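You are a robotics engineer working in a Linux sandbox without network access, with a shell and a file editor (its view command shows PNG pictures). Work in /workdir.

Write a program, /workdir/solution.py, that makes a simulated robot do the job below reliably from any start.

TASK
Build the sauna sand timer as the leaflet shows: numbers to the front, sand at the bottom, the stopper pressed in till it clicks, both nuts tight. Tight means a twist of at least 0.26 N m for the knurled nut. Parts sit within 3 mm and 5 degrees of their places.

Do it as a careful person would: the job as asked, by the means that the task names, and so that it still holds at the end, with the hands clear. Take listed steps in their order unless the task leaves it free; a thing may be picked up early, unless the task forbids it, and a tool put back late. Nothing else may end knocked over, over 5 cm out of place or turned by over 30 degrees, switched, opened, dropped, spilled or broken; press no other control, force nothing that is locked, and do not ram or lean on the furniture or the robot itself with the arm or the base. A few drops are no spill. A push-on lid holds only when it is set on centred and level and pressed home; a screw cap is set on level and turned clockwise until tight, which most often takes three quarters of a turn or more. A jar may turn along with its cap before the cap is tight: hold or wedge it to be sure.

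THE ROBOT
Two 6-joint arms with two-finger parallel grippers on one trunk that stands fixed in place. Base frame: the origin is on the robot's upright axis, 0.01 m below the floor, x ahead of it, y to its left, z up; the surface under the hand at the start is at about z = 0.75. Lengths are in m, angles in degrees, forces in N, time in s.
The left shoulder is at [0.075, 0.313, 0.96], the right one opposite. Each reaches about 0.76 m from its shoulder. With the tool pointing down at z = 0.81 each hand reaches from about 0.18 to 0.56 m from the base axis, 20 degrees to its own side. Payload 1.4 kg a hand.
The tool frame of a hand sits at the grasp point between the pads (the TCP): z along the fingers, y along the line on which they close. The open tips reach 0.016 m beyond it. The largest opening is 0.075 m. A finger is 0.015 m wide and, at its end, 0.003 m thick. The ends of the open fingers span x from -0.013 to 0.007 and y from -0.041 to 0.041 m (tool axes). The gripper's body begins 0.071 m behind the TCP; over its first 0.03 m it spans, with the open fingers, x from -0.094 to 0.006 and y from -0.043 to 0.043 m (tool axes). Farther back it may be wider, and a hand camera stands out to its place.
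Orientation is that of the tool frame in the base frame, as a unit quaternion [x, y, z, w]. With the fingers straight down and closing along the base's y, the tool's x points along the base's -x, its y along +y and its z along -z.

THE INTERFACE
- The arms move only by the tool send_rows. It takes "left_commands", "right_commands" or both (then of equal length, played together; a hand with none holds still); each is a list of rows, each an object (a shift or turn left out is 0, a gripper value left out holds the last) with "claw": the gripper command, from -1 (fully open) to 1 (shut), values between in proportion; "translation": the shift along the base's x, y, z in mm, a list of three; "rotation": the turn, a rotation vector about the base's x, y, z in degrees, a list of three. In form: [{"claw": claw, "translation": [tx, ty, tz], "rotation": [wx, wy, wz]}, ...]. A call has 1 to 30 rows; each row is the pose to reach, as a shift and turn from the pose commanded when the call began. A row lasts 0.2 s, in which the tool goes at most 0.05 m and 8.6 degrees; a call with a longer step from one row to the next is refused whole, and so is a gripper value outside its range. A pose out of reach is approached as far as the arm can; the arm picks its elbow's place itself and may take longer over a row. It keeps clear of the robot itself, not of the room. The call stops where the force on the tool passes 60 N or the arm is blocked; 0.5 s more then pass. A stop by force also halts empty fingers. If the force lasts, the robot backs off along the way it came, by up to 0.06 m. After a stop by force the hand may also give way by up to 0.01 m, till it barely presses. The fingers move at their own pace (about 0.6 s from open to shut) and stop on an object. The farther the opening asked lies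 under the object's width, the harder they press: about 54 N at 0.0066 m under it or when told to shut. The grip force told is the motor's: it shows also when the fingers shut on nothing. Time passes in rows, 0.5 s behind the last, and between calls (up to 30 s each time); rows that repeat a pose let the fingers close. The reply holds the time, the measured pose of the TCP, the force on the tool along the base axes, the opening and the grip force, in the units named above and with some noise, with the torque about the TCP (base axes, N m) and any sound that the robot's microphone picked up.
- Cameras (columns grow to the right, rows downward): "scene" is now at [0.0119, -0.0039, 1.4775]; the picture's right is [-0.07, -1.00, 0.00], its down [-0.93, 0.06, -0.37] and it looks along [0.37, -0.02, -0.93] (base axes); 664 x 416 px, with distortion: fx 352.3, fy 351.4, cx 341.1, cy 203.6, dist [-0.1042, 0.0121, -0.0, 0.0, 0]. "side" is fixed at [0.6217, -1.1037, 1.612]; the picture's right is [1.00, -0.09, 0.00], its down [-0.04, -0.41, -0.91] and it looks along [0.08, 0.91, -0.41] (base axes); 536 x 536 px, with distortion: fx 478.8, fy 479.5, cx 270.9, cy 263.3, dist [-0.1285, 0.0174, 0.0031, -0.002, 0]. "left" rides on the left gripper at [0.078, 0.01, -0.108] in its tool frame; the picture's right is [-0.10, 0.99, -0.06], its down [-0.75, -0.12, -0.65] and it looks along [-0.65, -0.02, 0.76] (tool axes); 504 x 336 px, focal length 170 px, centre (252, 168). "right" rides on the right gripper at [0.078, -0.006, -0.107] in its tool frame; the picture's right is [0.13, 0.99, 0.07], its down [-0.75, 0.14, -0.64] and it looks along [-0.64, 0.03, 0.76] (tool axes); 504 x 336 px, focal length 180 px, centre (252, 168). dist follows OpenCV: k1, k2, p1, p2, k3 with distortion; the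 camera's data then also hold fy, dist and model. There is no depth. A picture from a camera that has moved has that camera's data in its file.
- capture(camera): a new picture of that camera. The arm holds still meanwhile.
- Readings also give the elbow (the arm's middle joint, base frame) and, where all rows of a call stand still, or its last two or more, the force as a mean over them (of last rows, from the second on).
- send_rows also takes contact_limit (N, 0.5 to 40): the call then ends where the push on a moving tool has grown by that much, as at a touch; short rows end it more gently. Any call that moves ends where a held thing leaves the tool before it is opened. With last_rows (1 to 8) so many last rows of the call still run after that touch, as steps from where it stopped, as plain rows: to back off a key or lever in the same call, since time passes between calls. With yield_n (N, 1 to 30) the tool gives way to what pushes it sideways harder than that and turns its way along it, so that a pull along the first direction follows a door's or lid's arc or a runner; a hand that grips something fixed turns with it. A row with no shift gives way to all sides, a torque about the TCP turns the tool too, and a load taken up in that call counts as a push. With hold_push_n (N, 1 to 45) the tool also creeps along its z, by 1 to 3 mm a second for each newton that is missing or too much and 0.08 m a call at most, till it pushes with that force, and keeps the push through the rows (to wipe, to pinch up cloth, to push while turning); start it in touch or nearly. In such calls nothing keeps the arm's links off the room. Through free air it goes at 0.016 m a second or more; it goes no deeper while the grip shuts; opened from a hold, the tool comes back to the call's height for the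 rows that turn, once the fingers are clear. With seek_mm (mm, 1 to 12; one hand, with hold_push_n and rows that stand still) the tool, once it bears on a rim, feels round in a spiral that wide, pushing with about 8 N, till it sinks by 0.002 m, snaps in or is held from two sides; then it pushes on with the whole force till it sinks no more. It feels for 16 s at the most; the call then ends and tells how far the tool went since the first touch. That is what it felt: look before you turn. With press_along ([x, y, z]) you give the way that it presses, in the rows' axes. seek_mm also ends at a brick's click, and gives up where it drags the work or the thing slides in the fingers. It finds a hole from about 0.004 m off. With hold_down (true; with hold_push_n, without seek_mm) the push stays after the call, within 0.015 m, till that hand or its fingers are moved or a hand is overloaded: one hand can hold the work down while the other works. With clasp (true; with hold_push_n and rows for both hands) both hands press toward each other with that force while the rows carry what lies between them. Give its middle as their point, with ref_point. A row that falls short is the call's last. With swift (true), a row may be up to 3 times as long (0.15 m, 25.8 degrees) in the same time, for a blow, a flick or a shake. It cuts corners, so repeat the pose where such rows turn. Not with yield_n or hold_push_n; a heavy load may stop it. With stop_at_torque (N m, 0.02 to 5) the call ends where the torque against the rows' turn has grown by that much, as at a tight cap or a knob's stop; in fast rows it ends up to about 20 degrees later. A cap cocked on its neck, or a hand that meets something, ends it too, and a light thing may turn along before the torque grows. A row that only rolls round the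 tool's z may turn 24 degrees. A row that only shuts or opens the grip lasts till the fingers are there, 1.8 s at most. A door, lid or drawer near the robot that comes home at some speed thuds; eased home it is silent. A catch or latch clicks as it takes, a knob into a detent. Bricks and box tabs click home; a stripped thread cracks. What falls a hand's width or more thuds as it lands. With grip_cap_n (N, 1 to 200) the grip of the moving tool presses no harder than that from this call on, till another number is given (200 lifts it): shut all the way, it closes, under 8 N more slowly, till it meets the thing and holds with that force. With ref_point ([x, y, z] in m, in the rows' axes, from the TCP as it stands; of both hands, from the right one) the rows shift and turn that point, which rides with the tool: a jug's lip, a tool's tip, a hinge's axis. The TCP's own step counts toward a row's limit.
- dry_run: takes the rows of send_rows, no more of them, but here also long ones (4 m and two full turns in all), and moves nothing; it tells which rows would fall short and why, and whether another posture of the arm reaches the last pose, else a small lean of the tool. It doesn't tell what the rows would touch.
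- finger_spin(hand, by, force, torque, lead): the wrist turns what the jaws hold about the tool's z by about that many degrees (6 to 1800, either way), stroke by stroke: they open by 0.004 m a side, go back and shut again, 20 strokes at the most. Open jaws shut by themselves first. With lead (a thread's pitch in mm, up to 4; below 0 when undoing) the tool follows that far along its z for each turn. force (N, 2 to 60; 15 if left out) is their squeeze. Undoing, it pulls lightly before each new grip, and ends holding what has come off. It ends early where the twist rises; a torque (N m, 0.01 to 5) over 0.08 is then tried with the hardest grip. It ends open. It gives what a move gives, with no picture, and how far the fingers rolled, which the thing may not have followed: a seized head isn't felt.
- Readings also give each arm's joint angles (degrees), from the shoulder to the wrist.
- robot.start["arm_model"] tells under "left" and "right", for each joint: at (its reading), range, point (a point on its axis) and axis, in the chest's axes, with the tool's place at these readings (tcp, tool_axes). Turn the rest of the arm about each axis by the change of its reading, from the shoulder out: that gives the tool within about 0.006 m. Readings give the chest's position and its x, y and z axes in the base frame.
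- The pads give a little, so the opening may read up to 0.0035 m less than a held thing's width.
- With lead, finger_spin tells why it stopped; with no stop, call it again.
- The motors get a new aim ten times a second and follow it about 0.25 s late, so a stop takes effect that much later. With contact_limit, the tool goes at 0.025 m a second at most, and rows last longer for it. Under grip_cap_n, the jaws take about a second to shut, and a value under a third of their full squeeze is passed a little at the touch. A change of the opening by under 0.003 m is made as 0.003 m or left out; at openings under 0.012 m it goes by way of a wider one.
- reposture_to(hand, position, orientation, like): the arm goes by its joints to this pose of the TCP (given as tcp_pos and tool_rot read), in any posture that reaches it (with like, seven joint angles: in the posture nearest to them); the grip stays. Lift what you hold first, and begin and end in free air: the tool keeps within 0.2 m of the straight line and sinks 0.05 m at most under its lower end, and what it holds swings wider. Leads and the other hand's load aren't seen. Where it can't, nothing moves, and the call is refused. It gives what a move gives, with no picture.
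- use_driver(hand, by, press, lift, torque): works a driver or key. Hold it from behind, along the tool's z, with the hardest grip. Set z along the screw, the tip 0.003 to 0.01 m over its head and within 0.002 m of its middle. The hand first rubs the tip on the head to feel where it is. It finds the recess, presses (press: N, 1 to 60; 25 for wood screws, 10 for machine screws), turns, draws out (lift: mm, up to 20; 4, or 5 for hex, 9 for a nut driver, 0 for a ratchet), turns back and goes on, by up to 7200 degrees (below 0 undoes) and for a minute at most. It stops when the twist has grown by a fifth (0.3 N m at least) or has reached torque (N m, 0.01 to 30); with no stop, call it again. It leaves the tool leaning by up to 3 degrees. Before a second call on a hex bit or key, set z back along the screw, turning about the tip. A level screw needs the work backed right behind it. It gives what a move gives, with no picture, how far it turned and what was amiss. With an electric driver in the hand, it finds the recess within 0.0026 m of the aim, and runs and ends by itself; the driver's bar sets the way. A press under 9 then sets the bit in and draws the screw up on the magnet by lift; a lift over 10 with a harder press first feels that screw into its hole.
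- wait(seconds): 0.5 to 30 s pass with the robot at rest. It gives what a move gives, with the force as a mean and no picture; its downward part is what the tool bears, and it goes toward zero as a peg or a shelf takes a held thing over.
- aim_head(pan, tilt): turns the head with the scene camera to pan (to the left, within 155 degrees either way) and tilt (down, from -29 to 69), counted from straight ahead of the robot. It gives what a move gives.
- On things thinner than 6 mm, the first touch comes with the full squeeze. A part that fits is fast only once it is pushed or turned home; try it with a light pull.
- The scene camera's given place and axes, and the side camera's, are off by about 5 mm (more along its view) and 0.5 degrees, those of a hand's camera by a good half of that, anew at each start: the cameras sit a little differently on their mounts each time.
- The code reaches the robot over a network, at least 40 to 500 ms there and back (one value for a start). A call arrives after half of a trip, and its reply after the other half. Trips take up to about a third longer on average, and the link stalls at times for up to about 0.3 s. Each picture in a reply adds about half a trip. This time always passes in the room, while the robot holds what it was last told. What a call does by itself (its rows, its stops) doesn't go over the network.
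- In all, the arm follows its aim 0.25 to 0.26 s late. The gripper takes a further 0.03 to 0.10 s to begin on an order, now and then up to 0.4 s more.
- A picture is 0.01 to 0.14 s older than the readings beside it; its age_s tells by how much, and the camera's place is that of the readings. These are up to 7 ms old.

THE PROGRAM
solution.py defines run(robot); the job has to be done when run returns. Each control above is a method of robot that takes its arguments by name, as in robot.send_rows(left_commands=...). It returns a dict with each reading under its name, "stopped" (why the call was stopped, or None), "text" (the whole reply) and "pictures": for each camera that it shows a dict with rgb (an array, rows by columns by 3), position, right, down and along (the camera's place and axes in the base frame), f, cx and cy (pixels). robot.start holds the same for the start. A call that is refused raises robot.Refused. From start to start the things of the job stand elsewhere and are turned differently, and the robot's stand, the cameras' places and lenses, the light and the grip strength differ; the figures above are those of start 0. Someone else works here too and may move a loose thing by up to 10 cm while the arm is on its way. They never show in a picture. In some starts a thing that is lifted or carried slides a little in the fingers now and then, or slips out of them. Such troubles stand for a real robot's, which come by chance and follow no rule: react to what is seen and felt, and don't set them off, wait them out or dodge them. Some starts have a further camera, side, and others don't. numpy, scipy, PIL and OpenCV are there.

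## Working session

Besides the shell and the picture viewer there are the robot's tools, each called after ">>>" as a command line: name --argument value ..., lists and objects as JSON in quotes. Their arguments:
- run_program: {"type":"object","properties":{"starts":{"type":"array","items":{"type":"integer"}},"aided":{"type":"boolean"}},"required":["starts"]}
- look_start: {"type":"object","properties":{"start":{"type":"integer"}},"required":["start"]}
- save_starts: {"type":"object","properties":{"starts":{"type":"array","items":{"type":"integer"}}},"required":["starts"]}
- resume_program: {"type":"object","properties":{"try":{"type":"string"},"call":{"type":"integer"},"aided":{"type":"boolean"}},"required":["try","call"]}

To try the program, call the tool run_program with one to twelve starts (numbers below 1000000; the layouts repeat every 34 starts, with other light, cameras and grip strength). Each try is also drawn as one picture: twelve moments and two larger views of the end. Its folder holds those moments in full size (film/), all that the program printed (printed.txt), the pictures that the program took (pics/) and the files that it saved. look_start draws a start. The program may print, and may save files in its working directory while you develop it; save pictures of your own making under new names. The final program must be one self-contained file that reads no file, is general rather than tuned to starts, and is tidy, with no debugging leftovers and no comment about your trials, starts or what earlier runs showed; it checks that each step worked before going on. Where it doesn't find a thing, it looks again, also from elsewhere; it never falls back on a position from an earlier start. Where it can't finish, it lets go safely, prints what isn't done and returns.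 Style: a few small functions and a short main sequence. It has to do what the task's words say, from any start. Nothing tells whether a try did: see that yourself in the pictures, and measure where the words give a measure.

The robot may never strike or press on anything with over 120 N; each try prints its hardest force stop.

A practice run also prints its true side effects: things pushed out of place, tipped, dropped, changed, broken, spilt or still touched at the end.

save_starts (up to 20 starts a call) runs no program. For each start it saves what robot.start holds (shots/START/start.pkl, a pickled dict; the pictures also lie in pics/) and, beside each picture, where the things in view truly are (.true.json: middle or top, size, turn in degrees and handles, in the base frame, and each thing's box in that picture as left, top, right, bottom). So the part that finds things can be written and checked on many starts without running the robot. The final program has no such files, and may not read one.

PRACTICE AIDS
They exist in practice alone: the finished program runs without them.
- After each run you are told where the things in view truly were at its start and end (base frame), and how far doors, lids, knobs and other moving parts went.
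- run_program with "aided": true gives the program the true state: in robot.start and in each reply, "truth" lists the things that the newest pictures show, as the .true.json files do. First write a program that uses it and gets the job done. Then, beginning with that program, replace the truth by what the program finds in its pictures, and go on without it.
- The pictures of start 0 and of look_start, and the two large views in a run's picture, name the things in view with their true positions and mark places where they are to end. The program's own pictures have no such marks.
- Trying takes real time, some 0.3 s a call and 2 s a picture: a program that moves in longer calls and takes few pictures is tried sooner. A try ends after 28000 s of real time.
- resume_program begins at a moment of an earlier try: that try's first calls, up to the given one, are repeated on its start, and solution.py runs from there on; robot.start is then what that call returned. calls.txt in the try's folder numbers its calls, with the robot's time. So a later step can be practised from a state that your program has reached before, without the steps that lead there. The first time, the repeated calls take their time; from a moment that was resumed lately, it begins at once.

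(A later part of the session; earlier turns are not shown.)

```bash
cd /workdir; cat src/87_scale.py src/90_run.py src/50_model.py
```

```text
# ---------------------------------------------------------------- keeping the scale upright

def lean_of_scale(rig, hand):
    """Looks how far the scale's middle lies behind its place. Its slot is wide enough for it to lean either way."""
    model, pictures, trials = rig.model, rig.look(hand, unsure=["scale"]), []
    place = inverse(model.where("base")) @ place_of(model, "scale")
    for lean in np.linspace(-6, 6, 7) * DEG:
        trial = model.copy()
        trial.put("scale", place @ turn(0, lean), doubt(0.4, 0.3, 1.5, 0.5) * (1, 1, 1, 1, 0.1, 1), "base")
        trial.fit(pictures, ["scale"])
        trials.append((edge_lengths(trial, pictures, "scale")[0], trial))
    say('leans', *[f'{t.values["scale"][1, 2] / DEG:.1f}:{s:.0f}' for s, t in trials])
    model.adopt(max(trials, key=score_of)[1])
    say('lean', carry(inverse(place) @ model.values["scale"], KIT["scale"].middle)[1] / MM, sighting(model, pictures, "scale"))
    if not is_seen(model, pictures, "scale"):
        raise Trouble("the scale can't be seen in its slot")
    return carry(inverse(place) @ model.values["scale"], KIT["scale"].middle)[1]


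def prod_scale(rig, way):
    """Pushes the scale from behind (1) or from the front (-1), bit by bit, till it stands."""
    model, (hand, touch) = rig.model, prodding_pose(rig.model, way)

    def goal(distance):
        return place_of(model, "scale") @ pose((0, way * distance, 0)) @ touch

    make_finger(rig, hand)
    rig.travel(hand, goal(STAND_OFF))
    rig.look(hand, unsure=["scale"])
    for distance in np.array([15, 9, 6, *np.arange(4, -4.1, -1)]) * MM:
        rig.nudge(hand, 0.8 * (goal(distance) - model.where(hand))[:3, 3])
        say(' prod', distance / MM, (inverse(place_of(model, "scale")) @ model.where(hand) - touch)[:3, 3] / MM, rig.force(hand))
        if distance < 5 * MM and way * lean_of_scale(rig, hand) < 0.9 * MM:
            break
    rig.slide(hand, pose((goal(STAND_OFF) - goal(0))[:3, 3]) @ rig.command(hand), 0.004)


def rock_back(rig):
    """Tips the built timer back a little, since no finger gets in front of the scale any more."""
    model, base = rig.model, rig.model.where("base")
    hand, T = steepest_pose(model, carry(base, np.array((0, -45, 118)) * MM * model.size))
    room, along = Room(model, hand, ignore=HANDS), base[:3, :3] @ unit(np.array([0, 1, 0.38]))
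    touch = min((pose(base[:3, 1] * reach * MM) @ T for reach in range(25)), key=lambda at: abs(room.gap(at, 0)))
    make_finger(rig, hand)
    rig.travel(hand, lifted(T, 0.012))
    rig.look(hand)
    rig.settle(hand, FINGERTIP, T @ FINGERTIP, 2 * MM)
    start = rig.command(hand)
    for _ in range(10):
        left = 0.009 - (model.where(hand) - touch)[:3, 3] @ along
        say(' rock', left / MM, rig.force(hand))
        if left < 0.7 * MM:
            break
        rig.slide(hand, pose(along * np.clip(0.6 * left, 1.5 * MM, 0.01)) @ rig.command(hand), 2 * MM)
    rig.slide(hand, start, 2 * MM)
    model.loosen("base", NUDGED)


def straighten(rig, name):
    """Looks at the scale from the side, and stands it up if it leans."""
    model = rig.model
    for upright in np.linspace(1.7, 2.4, 8) * MM:
        lean = lean_of_scale(rig, come_close(rig, name, model.where("base")[:3, 0]))
        if abs(lean) < upright:
            return
        if lean < 0 and model.parents["crossbar"] == "base":
            rock_back(rig)
        else:
            prod_scale(rig, np.sign(lean))
    raise Trouble(f"the {name} keeps leaning")


def straighten_for_now(rig, name):
    """A scale that still leans doesn't hold up the work, since it is seen to again at the end."""
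    with contextlib.suppress(Trouble):
        straighten(rig, name)


# ---------------------------------------------------------------- the job

# The parts in the leaflet's order, and what is done to each once it is in its place.
STEPS = [("scale", straighten_for_now), ("glass", None), ("spindle 1", None), ("spindle 2", None),
         ("crossbar", None), ("stopper", press), ("washer 1", None), ("washer 2", None),
         ("nut 1", tighten), ("nut 2", tighten), ("scale", straighten)]
TRIES = 8


def back_off(rig):
    """Brings both hands up out of the work, opens those that hold no part, and notes a part that was lost."""
    model = rig.model
    for hand in set(HANDS) - rig.parked:
        load = rig.load(hand)
        model.mishaps[hand].append(model.where(hand))
        with contextlib.suppress(Trouble):
            if not load and model.opening[hand] > EMPTY:
                rig.open(hand, model.opening[hand] + min(PLAYS))
            rig.rise(hand, 0.04)
        if load and model.opening[hand] < EMPTY:
            model.put(load[0], pose(on_mat(model, load[0])), resting_doubt(load[0]), "board")


def fit(rig, name, finish):
    """Mounts a part and finishes it off, and tries again after a mishap."""
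    rig.after_mishap = False
    for _ in range(TRIES):
        try:
            mount(rig, name)
            return finish and finish(rig, name)
        except Trouble as trouble:
            print(f"{name.capitalize()}: {trouble}.")
            back_off(rig)
            rig.after_mishap = True
    raise Trouble(f"too much went wrong with the {name}")


def leave(rig):
    """Puts back what is still held, and takes the hands away."""
    back_off(rig)
    for hand in HANDS:
        with contextlib.suppress(Trouble):
            if rig.load(hand):
                set_down(rig, rig.load(hand)[0])
        with contextlib.suppress(Trouble):
            rig.park(hand)


def run(robot):
    rig, todo = Rig(robot), list(STEPS)
    try:
        survey(rig)
        while todo:
            fit(rig, *todo[0])
            todo.pop(0)
        rig.park(*HANDS)
        print("The sand timer is built.")
    except Trouble as trouble:
        print(f"Stopped: {trouble}. Not done:", ", ".join(dict(todo)))
        leave(rig)
# ---------------------------------------------------------------- the model of the scene

JOINT_ZERO_DOUBT = np.array([0.4, 0.3, 0.4, 1.6, 1.6, 2.5]) * DEG
JOINT_PLAY = np.array([0.15, 0.1, 0.12, 0.18, 0.18, 0.18]) * DEG
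BACKLASH = np.array([0.15, 0, 0, 0, 0.05, 0.05]) * DEG
PLAY_MEMORY = 1.5 * DEG
EDGE_NOISE = 0.6

Outline = namedtuple("Outline", "picture name points uv normals outward")


def doubt(across, up, tilt, yaw):
    """The standard deviations of a pose, from mm and degrees."""
    return np.array([across * MM, across * MM, up * MM, tilt * DEG, tilt * DEG, yaw * DEG])


def adjoint(T):
    """Takes a small shift and turn in a frame's own axes to the same motion in the outer frame."""
    A = np.zeros((6, 6))
    A[:3, :3] = A[3:, 3:] = T[:3, :3]
    A[:3, 3:] = np.cross(T[:3, 3], T[:3, :3].T).T
    return A


def blocked(eye, points, planes):
    """Which of the lines of sight from the eye to the points pass through a convex solid."""
    start = planes[:, :3] @ eye + planes[:, 3] + 0.5 * MM
    change = (points - eye) @ planes[:, :3].T
    crossing = -start / np.where(np.abs(change) < 1e-12, 1e-12, change)
    enter = np.where(change < 0, crossing, 0).max(1)
    leave = np.where(change < 0, 1, crossing).min(1)
    return np.maximum(enter, 0) < np.minimum(leave, 1)


def crowded(outline):
    """Which points lie on inner edges that run too close beside others to be told from them."""
    offsets, normals = outline.uv - outline.uv[:, None], outline.normals
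    across, along = (np.einsum("ijk,ik->ij", offsets, way) for way in (normals, normals[:, ::-1] * [1, -1]))
    across = np.where(outline.outward[:, None], across * outline.outward[:, None], np.abs(across))
    return ((np.abs(normals @ normals.T) > 0.85) & (np.abs(along) < 1.5) & (across > 0.3) & (across < 3)).any(1)


def without(outline, dropped):
    return Outline(*outline[:2], *(part[~dropped] for part in outline[2:]))


class Model:
    """Where all things are, and how far the readings are off, with their joint covariance.

    Every thing has a pose in the frame of its parent: the board, the base, or a hand.
    """

    def __init__(self):
        self.slots, self.values, self.parents = {}, {}, {}
        self.spread = np.zeros((0, 0))
        self.joints, self.backlash, self.opening, self.mat_tint = {}, {}, {}, {}
        self.mishaps = {hand: [] for hand in HANDS}
        self.put("size", np.array([0.96]), [0.04])
        self.put("scene", np.eye(4), doubt(5, 5, 0.5, 0.5) * [1, 1, 1.5, 1, 1, 1])
        for hand in HANDS:
            self.put(hand + " root", pose(arm_root(hand)) @ turn(1, -0.9 * DEG), doubt(6, 3, 0.5, 0.2))
            self.put(hand + " zeros", np.zeros(6), JOINT_ZERO_DOUBT)
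            self.put(hand, np.eye(4), doubt(1, 1, 0.3, 0.3), hand + " wrist")
            self.put(hand + " play", np.zeros(6), JOINT_PLAY)

    @property
    def size(self):
        return self.values["size"][0]

    def put(self, name, value, doubts, parent=None):
        """Sets an estimate afresh."""
        if name not in self.slots:
            self.slots[name] = slice(len(self.spread), len(self.spread) + len(doubts))
            self.spread = np.pad(self.spread, (0, len(doubts)))
        slot = self.slots[name]
        self.spread[slot] = self.spread[:, slot] = 0
        self.values[name], self.parents[name] = value, parent
        self.loosen(name, doubts)

    def loosen(self, name, doubts):
        slot = self.slots[name]
        self.spread[slot, slot] += np.diag(np.square(doubts))

    def unsettle(self, name, doubts):
        """Allows for a part having shifted along its parent's axes; if it is held, about the fingers' ends."""
        T = self.values[name]
        change = adjoint(inverse(T) @ (PINCH if self.parents[name] in HANDS else pose(T[:3, 3]))) * doubts
        self.spread[self.slots[name], self.slots[name]] += change @ change.T

    def turn_round(self, name, axis):
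        """Swaps a thing's two ends or faces, by half a turn about an axis through its middle."""
        middle = KIT[name].middle * self.size
        half, change = pose(middle) @ turn(axis, np.pi) @ pose(-middle), np.eye(len(self.spread))
        change[self.slots[name], self.slots[name]] = adjoint(half)
        self.values[name], self.spread = self.values[name] @ half, change @ self.spread @ change.T

    def read(self, hand, told, opening):
        """Takes in a hand's readings. The farther its joints went, the less is known of their play."""
        joints = joint_angles(hand, told)[0]
        moved = joints - self.joints.get(hand, joints)
        self.backlash[hand] = (self.backlash.get(hand, 0) - moved).clip(-BACKLASH, BACKLASH)
        kept = np.exp(-np.abs(moved) / PLAY_MEMORY)
        slot = self.slots[hand + " play"]
        self.values[hand + " play"] = self.values[hand + " play"] * kept
        self.spread[slot] *= kept[:, None]
        self.spread[:, slot] *= kept
        self.loosen(hand + " play", JOINT_PLAY * np.sqrt(1 - kept ** 2))
        self.joints[hand], self.opening[hand] = joints, opening

    def joint_errors(self, hand):
        return self.values[hand + " zeros"] + self.values[hand + " play"] + self.backlash[hand]

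    def root_error(self, hand):
        return self.values[hand + " root"] @ pose(-arm_root(hand))

    def joints_for(self, hand, T):
        """The joint readings at which the hand truly has this pose, and the arm's length left over."""
        joints, spare = joint_angles(hand, inverse(self.root_error(hand)) @ T @ inverse(self.values[hand]))
        return joints - self.joint_errors(hand), spare

    def hand_at(self, hand, joints):
        """The hand's true pose at these joint readings."""
        T = arm_frames(hand, joints + self.joint_errors(hand))[0]
        return self.root_error(hand) @ T @ self.values[hand]

    def frame(self, name):
        """A thing's pose in the robot's frame, and how each estimate would move it."""
        motion = np.zeros((6, len(self.spread)))
        if name is None:
            return np.eye(4), motion
        if name.endswith(" wrist"):
            hand = name.split()[0]
            root, motion = self.root_error(hand), self.frame(hand + " root")[1]
            T, points, axes = arm_frames(hand, self.joints[hand] + self.joint_errors(hand))
            screws = adjoint(root) @ np.vstack([np.cross(points, axes).T, axes.T])
            motion[:, self.slots[hand + " zeros"]] = motion[:, self.slots[hand + " play"]] = screws
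            return root @ T, motion
        if name == "mat":
            return self.frame("board")
        if name in FINGERS:
            hand, side = FINGERS[name]
            T, motion = self.frame(hand)
            return T @ pose((0, side * self.opening[hand] / 2, 0)), motion
        T, motion = self.frame(self.parents[name])
        T = T @ self.values[name]
        motion[:, self.slots[name]] = adjoint(T)
        return T, motion

    def where(self, name, seen_from=None):
        return inverse(self.frame(seen_from)[0]) @ self.frame(name)[0]

    def hang(self, name, parent):
        """Lets a thing ride with another parent from where it is now."""
        (T, motion), (frame, frame_motion) = self.frame(name), self.frame(parent)
        change = np.eye(len(self.spread))
        change[self.slots[name]] = adjoint(inverse(T)) @ (motion - frame_motion)
        self.spread = change @ self.spread @ change.T
        self.values[name], self.parents[name] = inverse(frame) @ T, parent

    def camera_frame(self, picture):
        if picture.over_board is not None:
            T, motion = self.frame("board")
            return T @ picture.over_board, motion
        if picture.camera in HANDS:
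            return self.frame(picture.camera + " lens")
        T = picture.told_pose @ self.values["scene"]
        motion = np.zeros((6, len(self.spread)))
        motion[:, self.slots["scene"]] = adjoint(T)
        return T, motion

    def scale_of(self, name):
        return self.size if name in KIT else 1.0

    def things(self):
        return [name for name in SHAPES if name in self.values or name in FINGERS]

    def hidden(self, eye, points, ignore=()):
        """Which points cannot be seen from the eye."""
        hidden = np.zeros(len(points), bool)
        for name in set(self.things()) - set(ignore):
            T, scale = inverse(self.where(name)), self.scale_of(name)
            local_eye, local = carry(T, eye) / scale, carry(T, points) / scale
            near = np.flatnonzero(blocked(local_eye, local, SHAPES[name].bounds))
            for _, planes in SHAPES[name].solids if len(near) else ():
                hidden[near] |= blocked(local_eye, local[near], planes)
        return hidden

    def outline(self, picture, name, T, most=400):
        """The edges that a thing shows when it stands at T in the camera's frame."""
        shape, scale = SHAPES[name], self.scale_of(name)
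        points = shape.points * scale
        facing = np.einsum("nij,nj->ni", shape.faces, inverse(T)[:3, 3] - points) > 0
        rim = facing[:, 0] != facing[:, 1]
        index = np.flatnonzero(rim | shape.sharp & facing[:, 0])
        seen = carry(T, points[index])
        uv = picture.project(seen)
        runs = (picture.project(carry(T, points[index] + shape.runs[index] * scale / 100)) - uv) * 100
        lengths = np.linalg.norm(runs, axis=1) * (picture.shows(uv) & (seen[:, 2] > 0.02))
        spacing = max(2.0, lengths.sum() / most)
        chosen = np.diff(np.cumsum(lengths) // spacing, prepend=0) > 0
        index, uv, normals = index[chosen], uv[chosen], unit(runs[chosen])[:, ::-1] * [1, -1]
        past = picture.project(carry(T, points[index] + shape.faces[index].sum(1) * 0.1 * MM)) - uv
        outward = np.sign((past * normals).sum(1)) * rim[index]
        return Outline(picture, name, shape.points[index], uv, normals, outward)

    def outlines(self, pictures, names):
        """The visible edges of these things as they are thought to stand."""
        poses, visible = [self.where(name) for name in names], []
        for picture in pictures:
            camera = self.camera_frame(picture)[0]
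            found = [self.outline(picture, name, inverse(camera) @ T) for name, T in zip(names, poses)]
            points = [carry(T, o.points * self.scale_of(o.name)) for o, T in zip(found, poses)]
            hidden = self.hidden(camera[:3, 3], np.vstack(points))
            hidden = np.split(hidden, np.cumsum([len(p) for p in points])[:-1])
            visible += [without(o, h) for o, h in zip(found, hidden) if (~h).sum() > 5]
        return visible

    def pixels(self, outline, directions):
        """Where an outline's points show now, and how each estimate moves them along the directions."""
        picture = outline.picture
        (camera, camera_motion), (T, motion) = self.camera_frame(picture), self.frame(outline.name)
        points = carry(T, outline.points * self.scale_of(outline.name))
        seen = carry(inverse(camera), points)
        uv = picture.project(seen)
        slopes = np.column_stack([((picture.project(seen + axis * 1e-6) - uv) * directions).sum(1) * 1e6
                                  for axis in camera[:3, :3]])
        rows = np.hstack([slopes, np.cross(points, slopes)]) @ (motion - camera_motion)
        if outline.name in KIT:
            rows[:, self.slots["size"]] = (slopes @ T[:3, :3] * outline.points).sum(1, keepdims=True)
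        return uv, rows

    def shift(self, values, step):
        """Sets the estimates to these values, changed by the step."""
        self.values = {name: value + step[self.slots[name]] if value.ndim == 1
                       else value @ from_step(step[self.slots[name]]) for name, value in values.items()}

    def evidence(self, outline, edges, blur):
        """The normal equations that pull an outline onto the picture's edges near it."""
        offsets, strengths = edges
        uv, rows = self.pixels(outline, outline.normals)
        misses = offsets - ((uv - outline.uv) * outline.normals).sum(1, keepdims=True)
        pulls = strengths * np.exp(-0.5 * (misses / blur) ** 2)
        miss = (pulls * misses).sum(1) / (pulls.sum(1) + 1e-9)
        weights = pulls.sum(1) / (pulls.sum(1) + 0.15) / max(blur / 2, EDGE_NOISE) ** 2
        # Blur and light shift and swell a whole outline a little, which says nothing of its place.
        loose = np.column_stack([outline.normals * 0.15, outline.outward * 0.3])
        both = np.column_stack([rows, miss])
        cross = (loose.T * weights) @ both
        sums = (both.T * weights) @ both - cross.T @ np.linalg.solve(
            np.eye(3) + (loose.T * weights) @ loose, cross)
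        return sums[:-1, :-1], sums[:-1, -1]

    def fit(self, pictures, names, blurs=(2.0, 1.4, 1.0, 0.8, 0.7), step=None):
        """Brings the estimates in line with the edges that these things show in the pictures."""
        before, count = dict(self.values), len(self.spread)
        step = np.zeros(count) if step is None else step
        self.shift(before, step)
        outlines = [without(o, crowded(o)) for o in self.outlines(pictures, names)]
        if not outlines:
            return
        edges = [o.picture.edges_across(o.uv, o.normals, 2.5 * blurs[0] + 1) for o in outlines]
        for blur in np.repeat(blurs, 2):
            parts = [self.evidence(o, e, blur) for o, e in zip(outlines, edges)]
            stiffness, pull = sum(p[0] for p in parts), sum(p[1] for p in parts)
            spread = np.linalg.solve(np.eye(count) + self.spread @ stiffness, self.spread)
            step = spread @ (pull + stiffness @ step)
            self.shift(before, step)
        self.spread = (spread + spread.T) / 2

    def search(self, pictures, names, judge=Picture.match, blurs=(2.5, 1.5, 1.0, 0.7)):
        """Tries many likely changes of the estimates, and gives the one that suits the pictures best."""
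        outlines = self.outlines(pictures, names)
        if not outlines:
            return np.zeros(len(self.spread))
        every = sum(len(o.uv) for o in outlines) // 250 + 1
        uv, normals, slopes, sources = (np.concatenate(parts)[::every] for parts in zip(*(
            (o.uv, o.normals, np.stack([self.pixels(o, way[None])[1] for way in np.eye(2)], 1),
             np.full(len(o.uv), pictures.index(o.picture))) for o in outlines)))
        sizes, ways = np.linalg.eigh(self.spread)
        root = ways * np.sqrt(sizes.clip(0))
        shifts, gains, mixes = np.linalg.svd(slopes.reshape(-1, len(root)) @ root, full_matrices=False)
        best, dice = np.zeros((1, 6)), np.random.default_rng(0)
        for scatter, blur, count in zip((1, 0.4, 0.15, 0.06), blurs, (2000, 600, 400, 300)):
            tries = best[dice.integers(len(best), size=count)] + dice.normal(size=(count, 6)) * scatter
            tries = np.vstack([best, tries])
            moved = uv + (tries @ (shifts * gains)[:, :6].T).reshape(len(tries), -1, 2)
            scores = sum(judge(pictures[i], moved[:, sources == i], normals[sources == i], blur).sum(1)
                         for i in set(sources)) / len(uv)
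            best = tries[np.argsort(0.002 * (tries ** 2).sum(1) - scores)[:15]]
        return root @ mixes[:6].T @ best[0]

    def copy(self):
        return copy.deepcopy(self)

    def adopt(self, other):
        vars(self).update(vars(other))
```

```bash
cd /workdir; cat src/00_head.py src/30_kit.py src/55_find.py
```

```text
"""Builds the sauna sand timer: scale, glass, spindles, crossbar, stopper, washers, nuts.

The arms' readings are some degrees off, so the program keeps a model of the kit and of
these errors, and fits it to the edges in every picture. Each part is looked at before it
is taken, in the hand above its place, and again after it is let go.
"""
import contextlib
import copy
import itertools
import re
from collections import namedtuple
from functools import cached_property
from operator import itemgetter

import cv2
import numpy as np
from scipy.spatial import ConvexHull, KDTree
from scipy.spatial.transform import Rotation

MM = 1e-3
DEG = np.pi / 180
UP = np.array([0.0, 0.0, 1.0])
HANDS = ("left", "right")
SIDE = {"left": 1, "right": -1}
OTHER = {"left": "right", "right": "left"}
score_of = itemgetter(0)


class Trouble(Exception):
    """A step did not work out."""


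# ---------------------------------------------------------------- poses

def unit(v):
    return v / np.maximum(np.linalg.norm(v, axis=-1, keepdims=True), 1e-12)


def pose(at=(0, 0, 0), axes=None):
    T = np.eye(4)
    T[:3, 3] = at
    if axes is not None:
        T[:3, :3] = axes
    return T


def turn(axis, angle):
    """The pose that turns about the x (0), y (1) or z (2) axis."""
    T = np.eye(4)
    i, j = (axis + 1) % 3, (axis + 2) % 3
    T[i, i] = T[j, j] = np.cos(angle)
    T[j, i] = np.sin(angle)
    T[i, j] = -T[j, i]
    return T


def inverse(T):
    return pose(-T[:3, :3].T @ T[:3, 3], T[:3, :3].T)


def carry(T, points):
    return np.asarray(points) @ T[:3, :3].T + T[:3, 3]


def lifted(T, height):
    return pose(UP * height) @ T


def from_step(step):
    return pose(step[:3], Rotation.from_rotvec(step[3:]).as_matrix())


def to_step(T):
    return np.append(T[:3, 3], Rotation.from_matrix(T[:3, :3]).as_rotvec())


def turn_between(A, B):
    """The rotation vector, in the outer frame, that takes A's axes to B's."""
    return Rotation.from_matrix(B[:3, :3] @ A[:3, :3].T).as_rotvec()


def between(A, B, share):
    axes = Rotation.from_rotvec(turn_between(A, B) * share).as_matrix() @ A[:3, :3]
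    return pose(A[:3, 3] + share * (B[:3, 3] - A[:3, 3]), axes)


def eased(count):
    """Shares of a way that begins and ends slowly."""
    return (1 - np.cos(np.linspace(0, np.pi, count + 1)[1:])) / 2


def swung(T, point, angle):
    """The pose turned clockwise about the upright through a point."""
    return pose(point) @ turn(2, -angle) @ pose(-point) @ T


def tool_pose(at, yaw, pitch):
    """A tool that points along the yaw and `pitch` below level, its fingers side by side."""
    return pose(at) @ turn(2, yaw) @ turn(1, np.pi / 2 + pitch)


# ---------------------------------------------------------------- the kit and the hands
# Sizes in mm for a kit of size 1. Each thing's frame sits in the middle of its foot;
# on the board and the base, x runs to the robot's right and y away from it.

RODS = ((-56, -3), (56, -3))
SEAT, SLOT = (0, -3), (0, 20.2)
BASE_TOP, ROD_TOP = 20, 146.4
JIG, GLASS_HOLDER, SCALE_HOLDER = (0, 33.5), (-190, 90.5), (-300, 90.5)
SPINDLE_PEGS, WASHER_PEGS, RAILS = ((-290, -50), (-190, -50)), ((240, 0), (310, 0)), ((210, 97), (280, 97))


def mirrored(half):
    """A whole profile from its lower half."""
    return half + [(r, 2 * half[-1][1] - z) for r, z in half[-2::-1]]


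def board_shape():
    board = Shape(3).outline(oblong(711.4, 311.4, 0))
    for side in (1, -1):
        board.box(12, 46, 0, 8.7, (side * 81.7, JIG[1]))
        for row in (1, -1):
            board.box(40, 12, 0, 8.7, (side * 55, JIG[1] + row * 37.7))
    for spindle_peg, washer_peg, rail in zip(SPINDLE_PEGS, WASHER_PEGS, RAILS):
        board.turned([(3.6, 0), (3.6, 30)], spindle_peg, 16).turned([(7, 0), (7, 8)], washer_peg, 16)
        board.box(10, 60, 0, 8, rail)
    return board.box(50, 50, 0, 15.9, GLASS_HOLDER).box(70, 30, 0, 15.8, SCALE_HOLDER)


def base_shape():
    base = Shape(1.5).box(150, 62, 0, BASE_TOP)
    for rod in RODS:
        base.turned([(3.95, BASE_TOP), (3.95, ROD_TOP - 2.6), (3.1, ROD_TOP)], rod, 24)
    return base.outline(circle(13.55, BASE_TOP, SEAT)).outline(oblong(50.9, 6, BASE_TOP, SLOT))


def crossbar_shape():
    crossbar = Shape(1.5).box(150, 44, 0, 14).outline(circle(13.9, 14)).outline(circle(19.2, 14))
    crossbar.solids.clear()
    for side in (1, -1):
        crossbar.outline(circle(4.6, 14, (side * 56, 0)))
        for length, width, at in ((62, 44, (side * 44, 0)), (28, 8, (0, side * 18))):
            crossbar.solid(np.vstack([oblong(length, width, z, at) for z in (0, 14)]))
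    return crossbar


def finger_shape(side):
    finger, mirror = Shape(), np.array([1, side, 1])
    for line in ([(7.3, 0, 14), (7.3, 1.7, 12.6), (7.1, 6.3, -12.2), (7.9, 12.5, -29.2), (7.8, 20.6, -48.2)],
                 [(10.3, 20, -54.2), (12.6, 18.8, -60.2)],
                 [(-4.6, 0, 15.8), (-18.6, 0, -0.2), (-31.6, 0, -21.2), (-39.9, 0, -34.2)]):
        finger.edges(line[:-1] * mirror, line[1:] * mirror, [(1, 0, 0), (1, 0, 0)])
    # The tip, the shank and the heel, each by its corners' x, thickness and z.
    for piece in ([(7.3, 2.7, 15.6), (-4.6, 2.7, 15.8), (-18.6, 0, 0), (7.3, 6.5, -13), (-27, 6.5, -13)],
                  [(7.3, 6, -11), (-25, 6, -11), (8, 21, -50), (11, 20, -71), (-75, 24, -71)],
                  [(-45, 14, -38), (-98, 22, -62), (-98, 22, -74), (-45, 24, -74)]):
        finger.solid(np.vstack([piece * mirror, piece * np.array([1, 0, 1])]))
    return finger


def palm_shape():
    palm = Shape(4).box(102, 96, -101, -71, (-44, 0))
    return palm.hull(np.vstack([circle(34, z, (-44, 0), 8) for z in (-100, -200)]))


def camera_shape():
    return Shape(3).box(32, 46, -135, -100, (88, 0)).box(100, 30, -145, -115, (40, 0))


def leaflet_shape():
    """The room in which the leaflet may stand behind the board."""
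    return Shape(8).hull([(x, y, z) for x in (-300, 300) for y, z in ((195, 0), (265, 255), (300, 255), (300, 0))])


SPINDLE = Shape(1.5).turned(mirrored([(10.5, 0), (10.5, 11.8), (8.15, 16.2), (10.44, 21), (8.66, 27.3),
                                      (10.41, 40), (10.5, 50)])).outline(circle(4.4, 100))
WASHER = Shape(1.2).turned([(12, 0), (12, 4.3)]).outline(circle(4.4, 4.3))
NUT = Shape(1.2).turned([(13, 0), (13, 13), (11.4, 15.4), (5.5, 18)])
KIT = {
    "mat": Shape(3).outline(oblong(711.4, 311.4, 0)),
    "board": board_shape(),
    "base": base_shape(),
    "scale": Shape(1.5).box(50, 5, 0, 106),
    "glass": Shape(1.5).turned([(12.3, 1.5), (12.3, 36.3)])
                       .turned(mirrored([(13, 0), (13, 40.2), (6.7, 52), (2.9, 58)]), opaque=False),
    "spindle 1": SPINDLE, "spindle 2": SPINDLE,
    "crossbar": crossbar_shape(),
    "stopper": Shape(1.5).turned([(12.6, 0), (13.3, 7), (17, 7), (17, 19.8), (13.8, 23)]),
    "washer 1": WASHER, "washer 2": WASHER,
    "nut 1": NUT, "nut 2": NUT,
}
PINCH, FINGERTIP = pose((0, 0, 0.008)), pose((0.007, 0, 0.014))
FINGER = {side: finger_shape(side) for side in (1, -1)}
FINGERS = {f"{hand} finger {side}": (hand, side) for hand in HANDS for side in (1, -1)}
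FINGER_CLOUD = np.vstack([finger.cloud for finger in FINGER.values()])
PALM, CAMERA, LEAFLET = palm_shape(), camera_shape(), leaflet_shape()
CHEST = Shape(8).box(40, 800, 860, 960, (140, 0))
SHAPES = {**KIT, **{name: FINGER[side] for name, (_, side) in FINGERS.items()}, "left": PALM, "right": PALM}


# ---------------------------------------------------------------- finding things in pictures

# Red over green, blue over green and brightness, as logarithms and against the mat: mean and spread.
COLOURS = {
    "scale": ((0.28, -0.3, 0.1), (0.16, 0.33, 0.6)),
    "glass": ((0.62, -0.3, -0.2), (0.18, 0.3, 0.5)),
    "spindle": ((0.35, -0.5, 0.1), (0.12, 0.3, 0.5)),
    "crossbar": ((0.45, -0.27, -0.3), (0.15, 0.2, 0.5)),
    "stopper": ((0.13, 0.02, -0.95), (0.1, 0.12, 0.45)),
    "washer": ((0.11, 0.0, 0.5), (0.07, 0.1, 0.45)),
    "nut": ((0.3, -0.85, 0.0), (0.12, 0.3, 0.5)),
}
# How well the outline of a part matches at the least where it really is.
CLEAR = {"scale": 0.4, "glass": 0.22, "spindle": 0.4, "crossbar": 0.45, "stopper": 0.5, "washer": 0.45,
         "nut": 0.45, "base": 0.45}
DICE = np.random.default_rng(0)


def kind(name):
    return name.split()[0]


def grid(half_x, half_y, step):
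    x, y = (np.arange(-(half // step), half // step + 1) * step for half in (half_x, half_y))
    return np.stack(np.meshgrid(x, y, [0.0]), -1).reshape(-1, 3)


def shown(model, picture, name, points):
    """The pixels of those points, given in a thing's frame, that the picture shows."""
    camera, points = model.camera_frame(picture)[0], carry(model.where(name), points)
    seen = carry(inverse(camera), points)
    uv = picture.project(seen)
    return uv[picture.shows(uv) & (seen[:, 2] > 0) & ~model.hidden(camera[:3, 3], points)]


def edge_lengths(model, pictures, name):
    """How much of a thing's outline the pictures bear out, and how much of it should show."""
    found = expected = 0
    for o in model.outlines(pictures, [name]):
        shares = 1 / np.exp(-0.5 * ((o.uv[:, None] - o.uv) ** 2).sum(2) / 1.5 ** 2).sum(1)
        found, expected = found + shares @ o.picture.match(o.uv, o.normals), expected + shares.sum()
    return found, expected


def sighting(model, pictures, name):
    """How well a thing's edges show where it is thought to be; NaN if it is out of sight."""
    found, expected = edge_lengths(model, pictures, name)
    return found / expected if expected > 4 else np.nan


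def is_seen(model, pictures, name):
    return sighting(model, pictures, name) > CLEAR[kind(name)]


def is_gone(model, pictures, name):
    return sighting(model, pictures, name) < min(0.6 * CLEAR[kind(name)], 0.24)


def find_mat(model, picture):
    """A camera's first fit, which may start far off: by the mat's colour, then by its edges."""
    rough, step = model.copy(), 0
    for blurs in ((14, 8, 4, 2), (6, 4, 2, 1.5), (4, 3, 2, 1.5)):
        step = step + rough.search([picture], ["mat"], Picture.mat_edge, blurs)
        rough.shift(model.values, step)
        rough.spread = rough.spread / 5
    names = [name for name in KIT if name in model.values]
    model.fit([picture], names, step=step + rough.search([picture], names))


def align(model, picture, unsure=()):
    """Fits the model to all that the picture shows, but for things that are no longer there."""
    names = [name for name in KIT if name in model.values and name not in unsure]
    names += [name for name, (hand, _) in FINGERS.items() if hand == picture.camera]
    step, trial = model.search([picture], names), model.copy()
    trial.shift(model.values, step)
    there = [o.name for o in trial.outlines([picture], names) if picture.match(o.uv, o.normals, 1.0).mean() > 0.15]
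    if there:
        model.fit([picture], there, step=step)
    mat = shown(model, picture, "board", grid(0.32, 0.135, 0.015))
    if len(mat) > 50:
        model.mat_tint[picture.camera] = np.median(sample(picture.tint, mat), 0)


def refit(model, pictures, name, doubts):
    """A copy of the model with a thing that may have shifted by so much fitted anew.

    The scale's long edges lie so close that one is easily taken for another, so it is tried from many poses.
    """
    loose, trials = model.copy(), []
    loose.unsettle(name, doubts)
    found = loose.search(pictures, [name])
    for count in range(40 if name == "scale" else 1):
        trial, step = loose.copy(), found * (count % 2 == 0)
        step[model.slots[name]] += DICE.normal(size=6) * (0, 3 * MM, 0, 1.5 * DEG, 0, 4 * DEG) * (count > 1)
        trial.fit(pictures, [name], step=step)
        turned = np.linalg.norm(turn_between(model.values[name], trial.values[name]))
        trials.append((edge_lengths(trial, pictures, name)[0] - turned / (5 * DEG), trial))
    return max(trials, key=score_of)[1]


def likeness(model, picture, name):
    """Per pixel, from 0 to 1, how like the part's colour it is, where no other thing accounts for that."""
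    mean, spread = np.array(COLOURS[kind(name)], np.float32)
    like = np.exp(-0.5 * (((picture.tint - model.mat_tint[picture.camera] - mean) / spread) ** 2).sum(2))
    unexplained, camera = np.ones_like(like), inverse(model.camera_frame(picture)[0])
    for other in set(KIT) & set(model.values) - {name, "board"}:
        T = camera @ model.where(other)
        for corners, _ in KIT[other].solids:
            seen = carry(T, corners * model.size)
            if seen[:, 2].min() > 0.03:
                cv2.fillConvexPoly(unexplained, cv2.convexHull(picture.project(seen).round().astype(np.int32)), 0.3)
    return like * unexplained


def resting_doubt(name):
    """How far a part that rests on the board may be from a first guess."""
    ups_and_tilts = {"scale": (1, 2), "glass": (1, 0.5), "crossbar": (2, 3), "washer": (0.5, 0.5)}
    return doubt(3, *ups_and_tilts.get(kind(name), (0.1, 0.1)), 5)


def on_its_side(name):
    return pose((0, -KIT[name].middle[2], KIT[name].points[:, 1].max())) @ turn(0, -np.pi / 2)


def resting_poses(name):
    """The ways in which a part can rest on the mat: upright, and lying."""
    yaws = [turn(2, yaw * DEG) for yaw in range(-88, 272, 8)]
    count = {"washer": 0, "crossbar": 0, "spindle": 23, "scale": 23}.get(kind(name))
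    return yaws[:23] if name in ("scale", "crossbar") else [np.eye(4)], [T @ on_its_side(name) for T in yaws[:count]]


def suitability(model, picture, like, name, T, shifts=np.zeros((1, 3)), blur=0.7):
    """How well a part's colour, and its outline, suit the picture at a pose on the board with each of these shifts."""
    board = inverse(model.camera_frame(picture)[0]) @ model.where("board")
    T, moves, filling = board @ T, (shifts @ board[:3, :3].T)[:, None], KIT[name].filling
    filling = filling[np.random.default_rng(0).permutation(len(filling))[:20]]
    uv = picture.project(carry(T, filling * model.size) + moves)
    colours, edges = (sample(like, uv) * picture.shows(uv)).mean(1), np.zeros(len(shifts))
    kept = np.flatnonzero(colours > 0.2)
    outline = model.outline(picture, name, T, most=60) if len(kept) else None
    if outline and len(outline.uv) > 8:
        uv = picture.project(carry(T, outline.points * model.size) + moves[kept])
        edges[kept] = (picture.match(uv, outline.normals, blur) * picture.shows(uv)).mean(1)
    return colours / 2, edges


def candidates(model, picture, like, name, rests, near, within):
    """The poses on the board near a point that suit the part's colour and outline, the best first."""
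    board = inverse(model.camera_frame(picture)[0]) @ model.where("board")
    tiles, shifts, found = grid(within + 0.016, within + 0.016, 0.032), grid(0.0165, 0.0165, 0.002), []
    for tile in tiles[np.linalg.norm(tiles, axis=1) < within + 0.022] + near:
        for rest in rests:
            uv = picture.project(carry(board, tile + shifts[::3] + carry(rest, KIT[name].filling.mean(0))))
            if (sample(like, uv) * picture.shows(uv) > 0.3).sum() > 3:
                scores = sum(suitability(model, picture, like, name, pose(tile) @ rest, shifts))
                found.append((scores.max(), pose(tile + shifts[scores.argmax()]) @ rest))
    return [T for _, T in sorted(found, key=score_of, reverse=True)]


def is_free(model, name):
    """Whether the part stands clear of all the other things."""
    points = carry(model.where(name), KIT[name].cloud * model.size)
    return all(np.mean(KIT[other].gaps(carry(inverse(model.where(other)), points) / model.size) < 0) < 0.25
               for other in set(KIT) & set(model.values) - {name})


def locate(model, pictures, name, near, within):
    """Looks for a part within some distance of a point of the board, and says if it was found.

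    Several views can also tell that it has fallen over, or that something props it up.
    """
    views, anyhow = [(picture, likeness(model, picture, name)) for picture in pictures], len(pictures) > 1
    resting, propped, trials = [], [], []

    def suits(T):
        return np.mean([suitability(model, *view, name, T, blur=1.5) for view in views], (0, 2))

    def best_of(poses, count):
        return sorted(poses, key=lambda T: -suits(T).sum())[:count]

    for (picture, like), rests in itertools.product(views, resting_poses(name)[:1 + anyhow]):
        eye = (inverse(model.where("board")) @ model.camera_frame(picture)[0])[:3, 3]
        for T in candidates(model, picture, like, name, rests, near, within)[:6]:
            ray = eye - carry(T, KIT[name].middle)
            resting.append(T)
            propped += best_of([pose(ray / ray[2] * height * MM) @ T for height in range(0, 21 * anyhow, 4)], 1)
    propped = best_of(propped, 6) + [model.values[name]] if anyhow else []
    for poses, doubts, liking in ((best_of(resting, 6), resting_doubt(name), 0.06), (propped, doubt(3, 3, 6, 6), 0)):
        for T in poses:
            trial = model.copy()
            trial.put(name, T, np.zeros(6), "board")
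            trial.unsettle(name, doubts)
            trial.fit(pictures, [name], (1.4, 1.0, 0.7), trial.search(pictures, [name]) if anyhow else None)
            say('  trial' if anyhow else None, name, liking, sighting(trial, pictures, name), suits(trial.values[name]), is_free(trial, name), carry(trial.values[name], KIT[name].middle) / MM, trial.values[name][:3, 2])
            if is_seen(trial, pictures, name) and is_free(trial, name):
                trials.append((sighting(trial, pictures, name) + suits(trial.values[name])[0] + liking, trial))
    if trials:
        model.adopt(max(trials, key=score_of)[1])
    return bool(trials)
```

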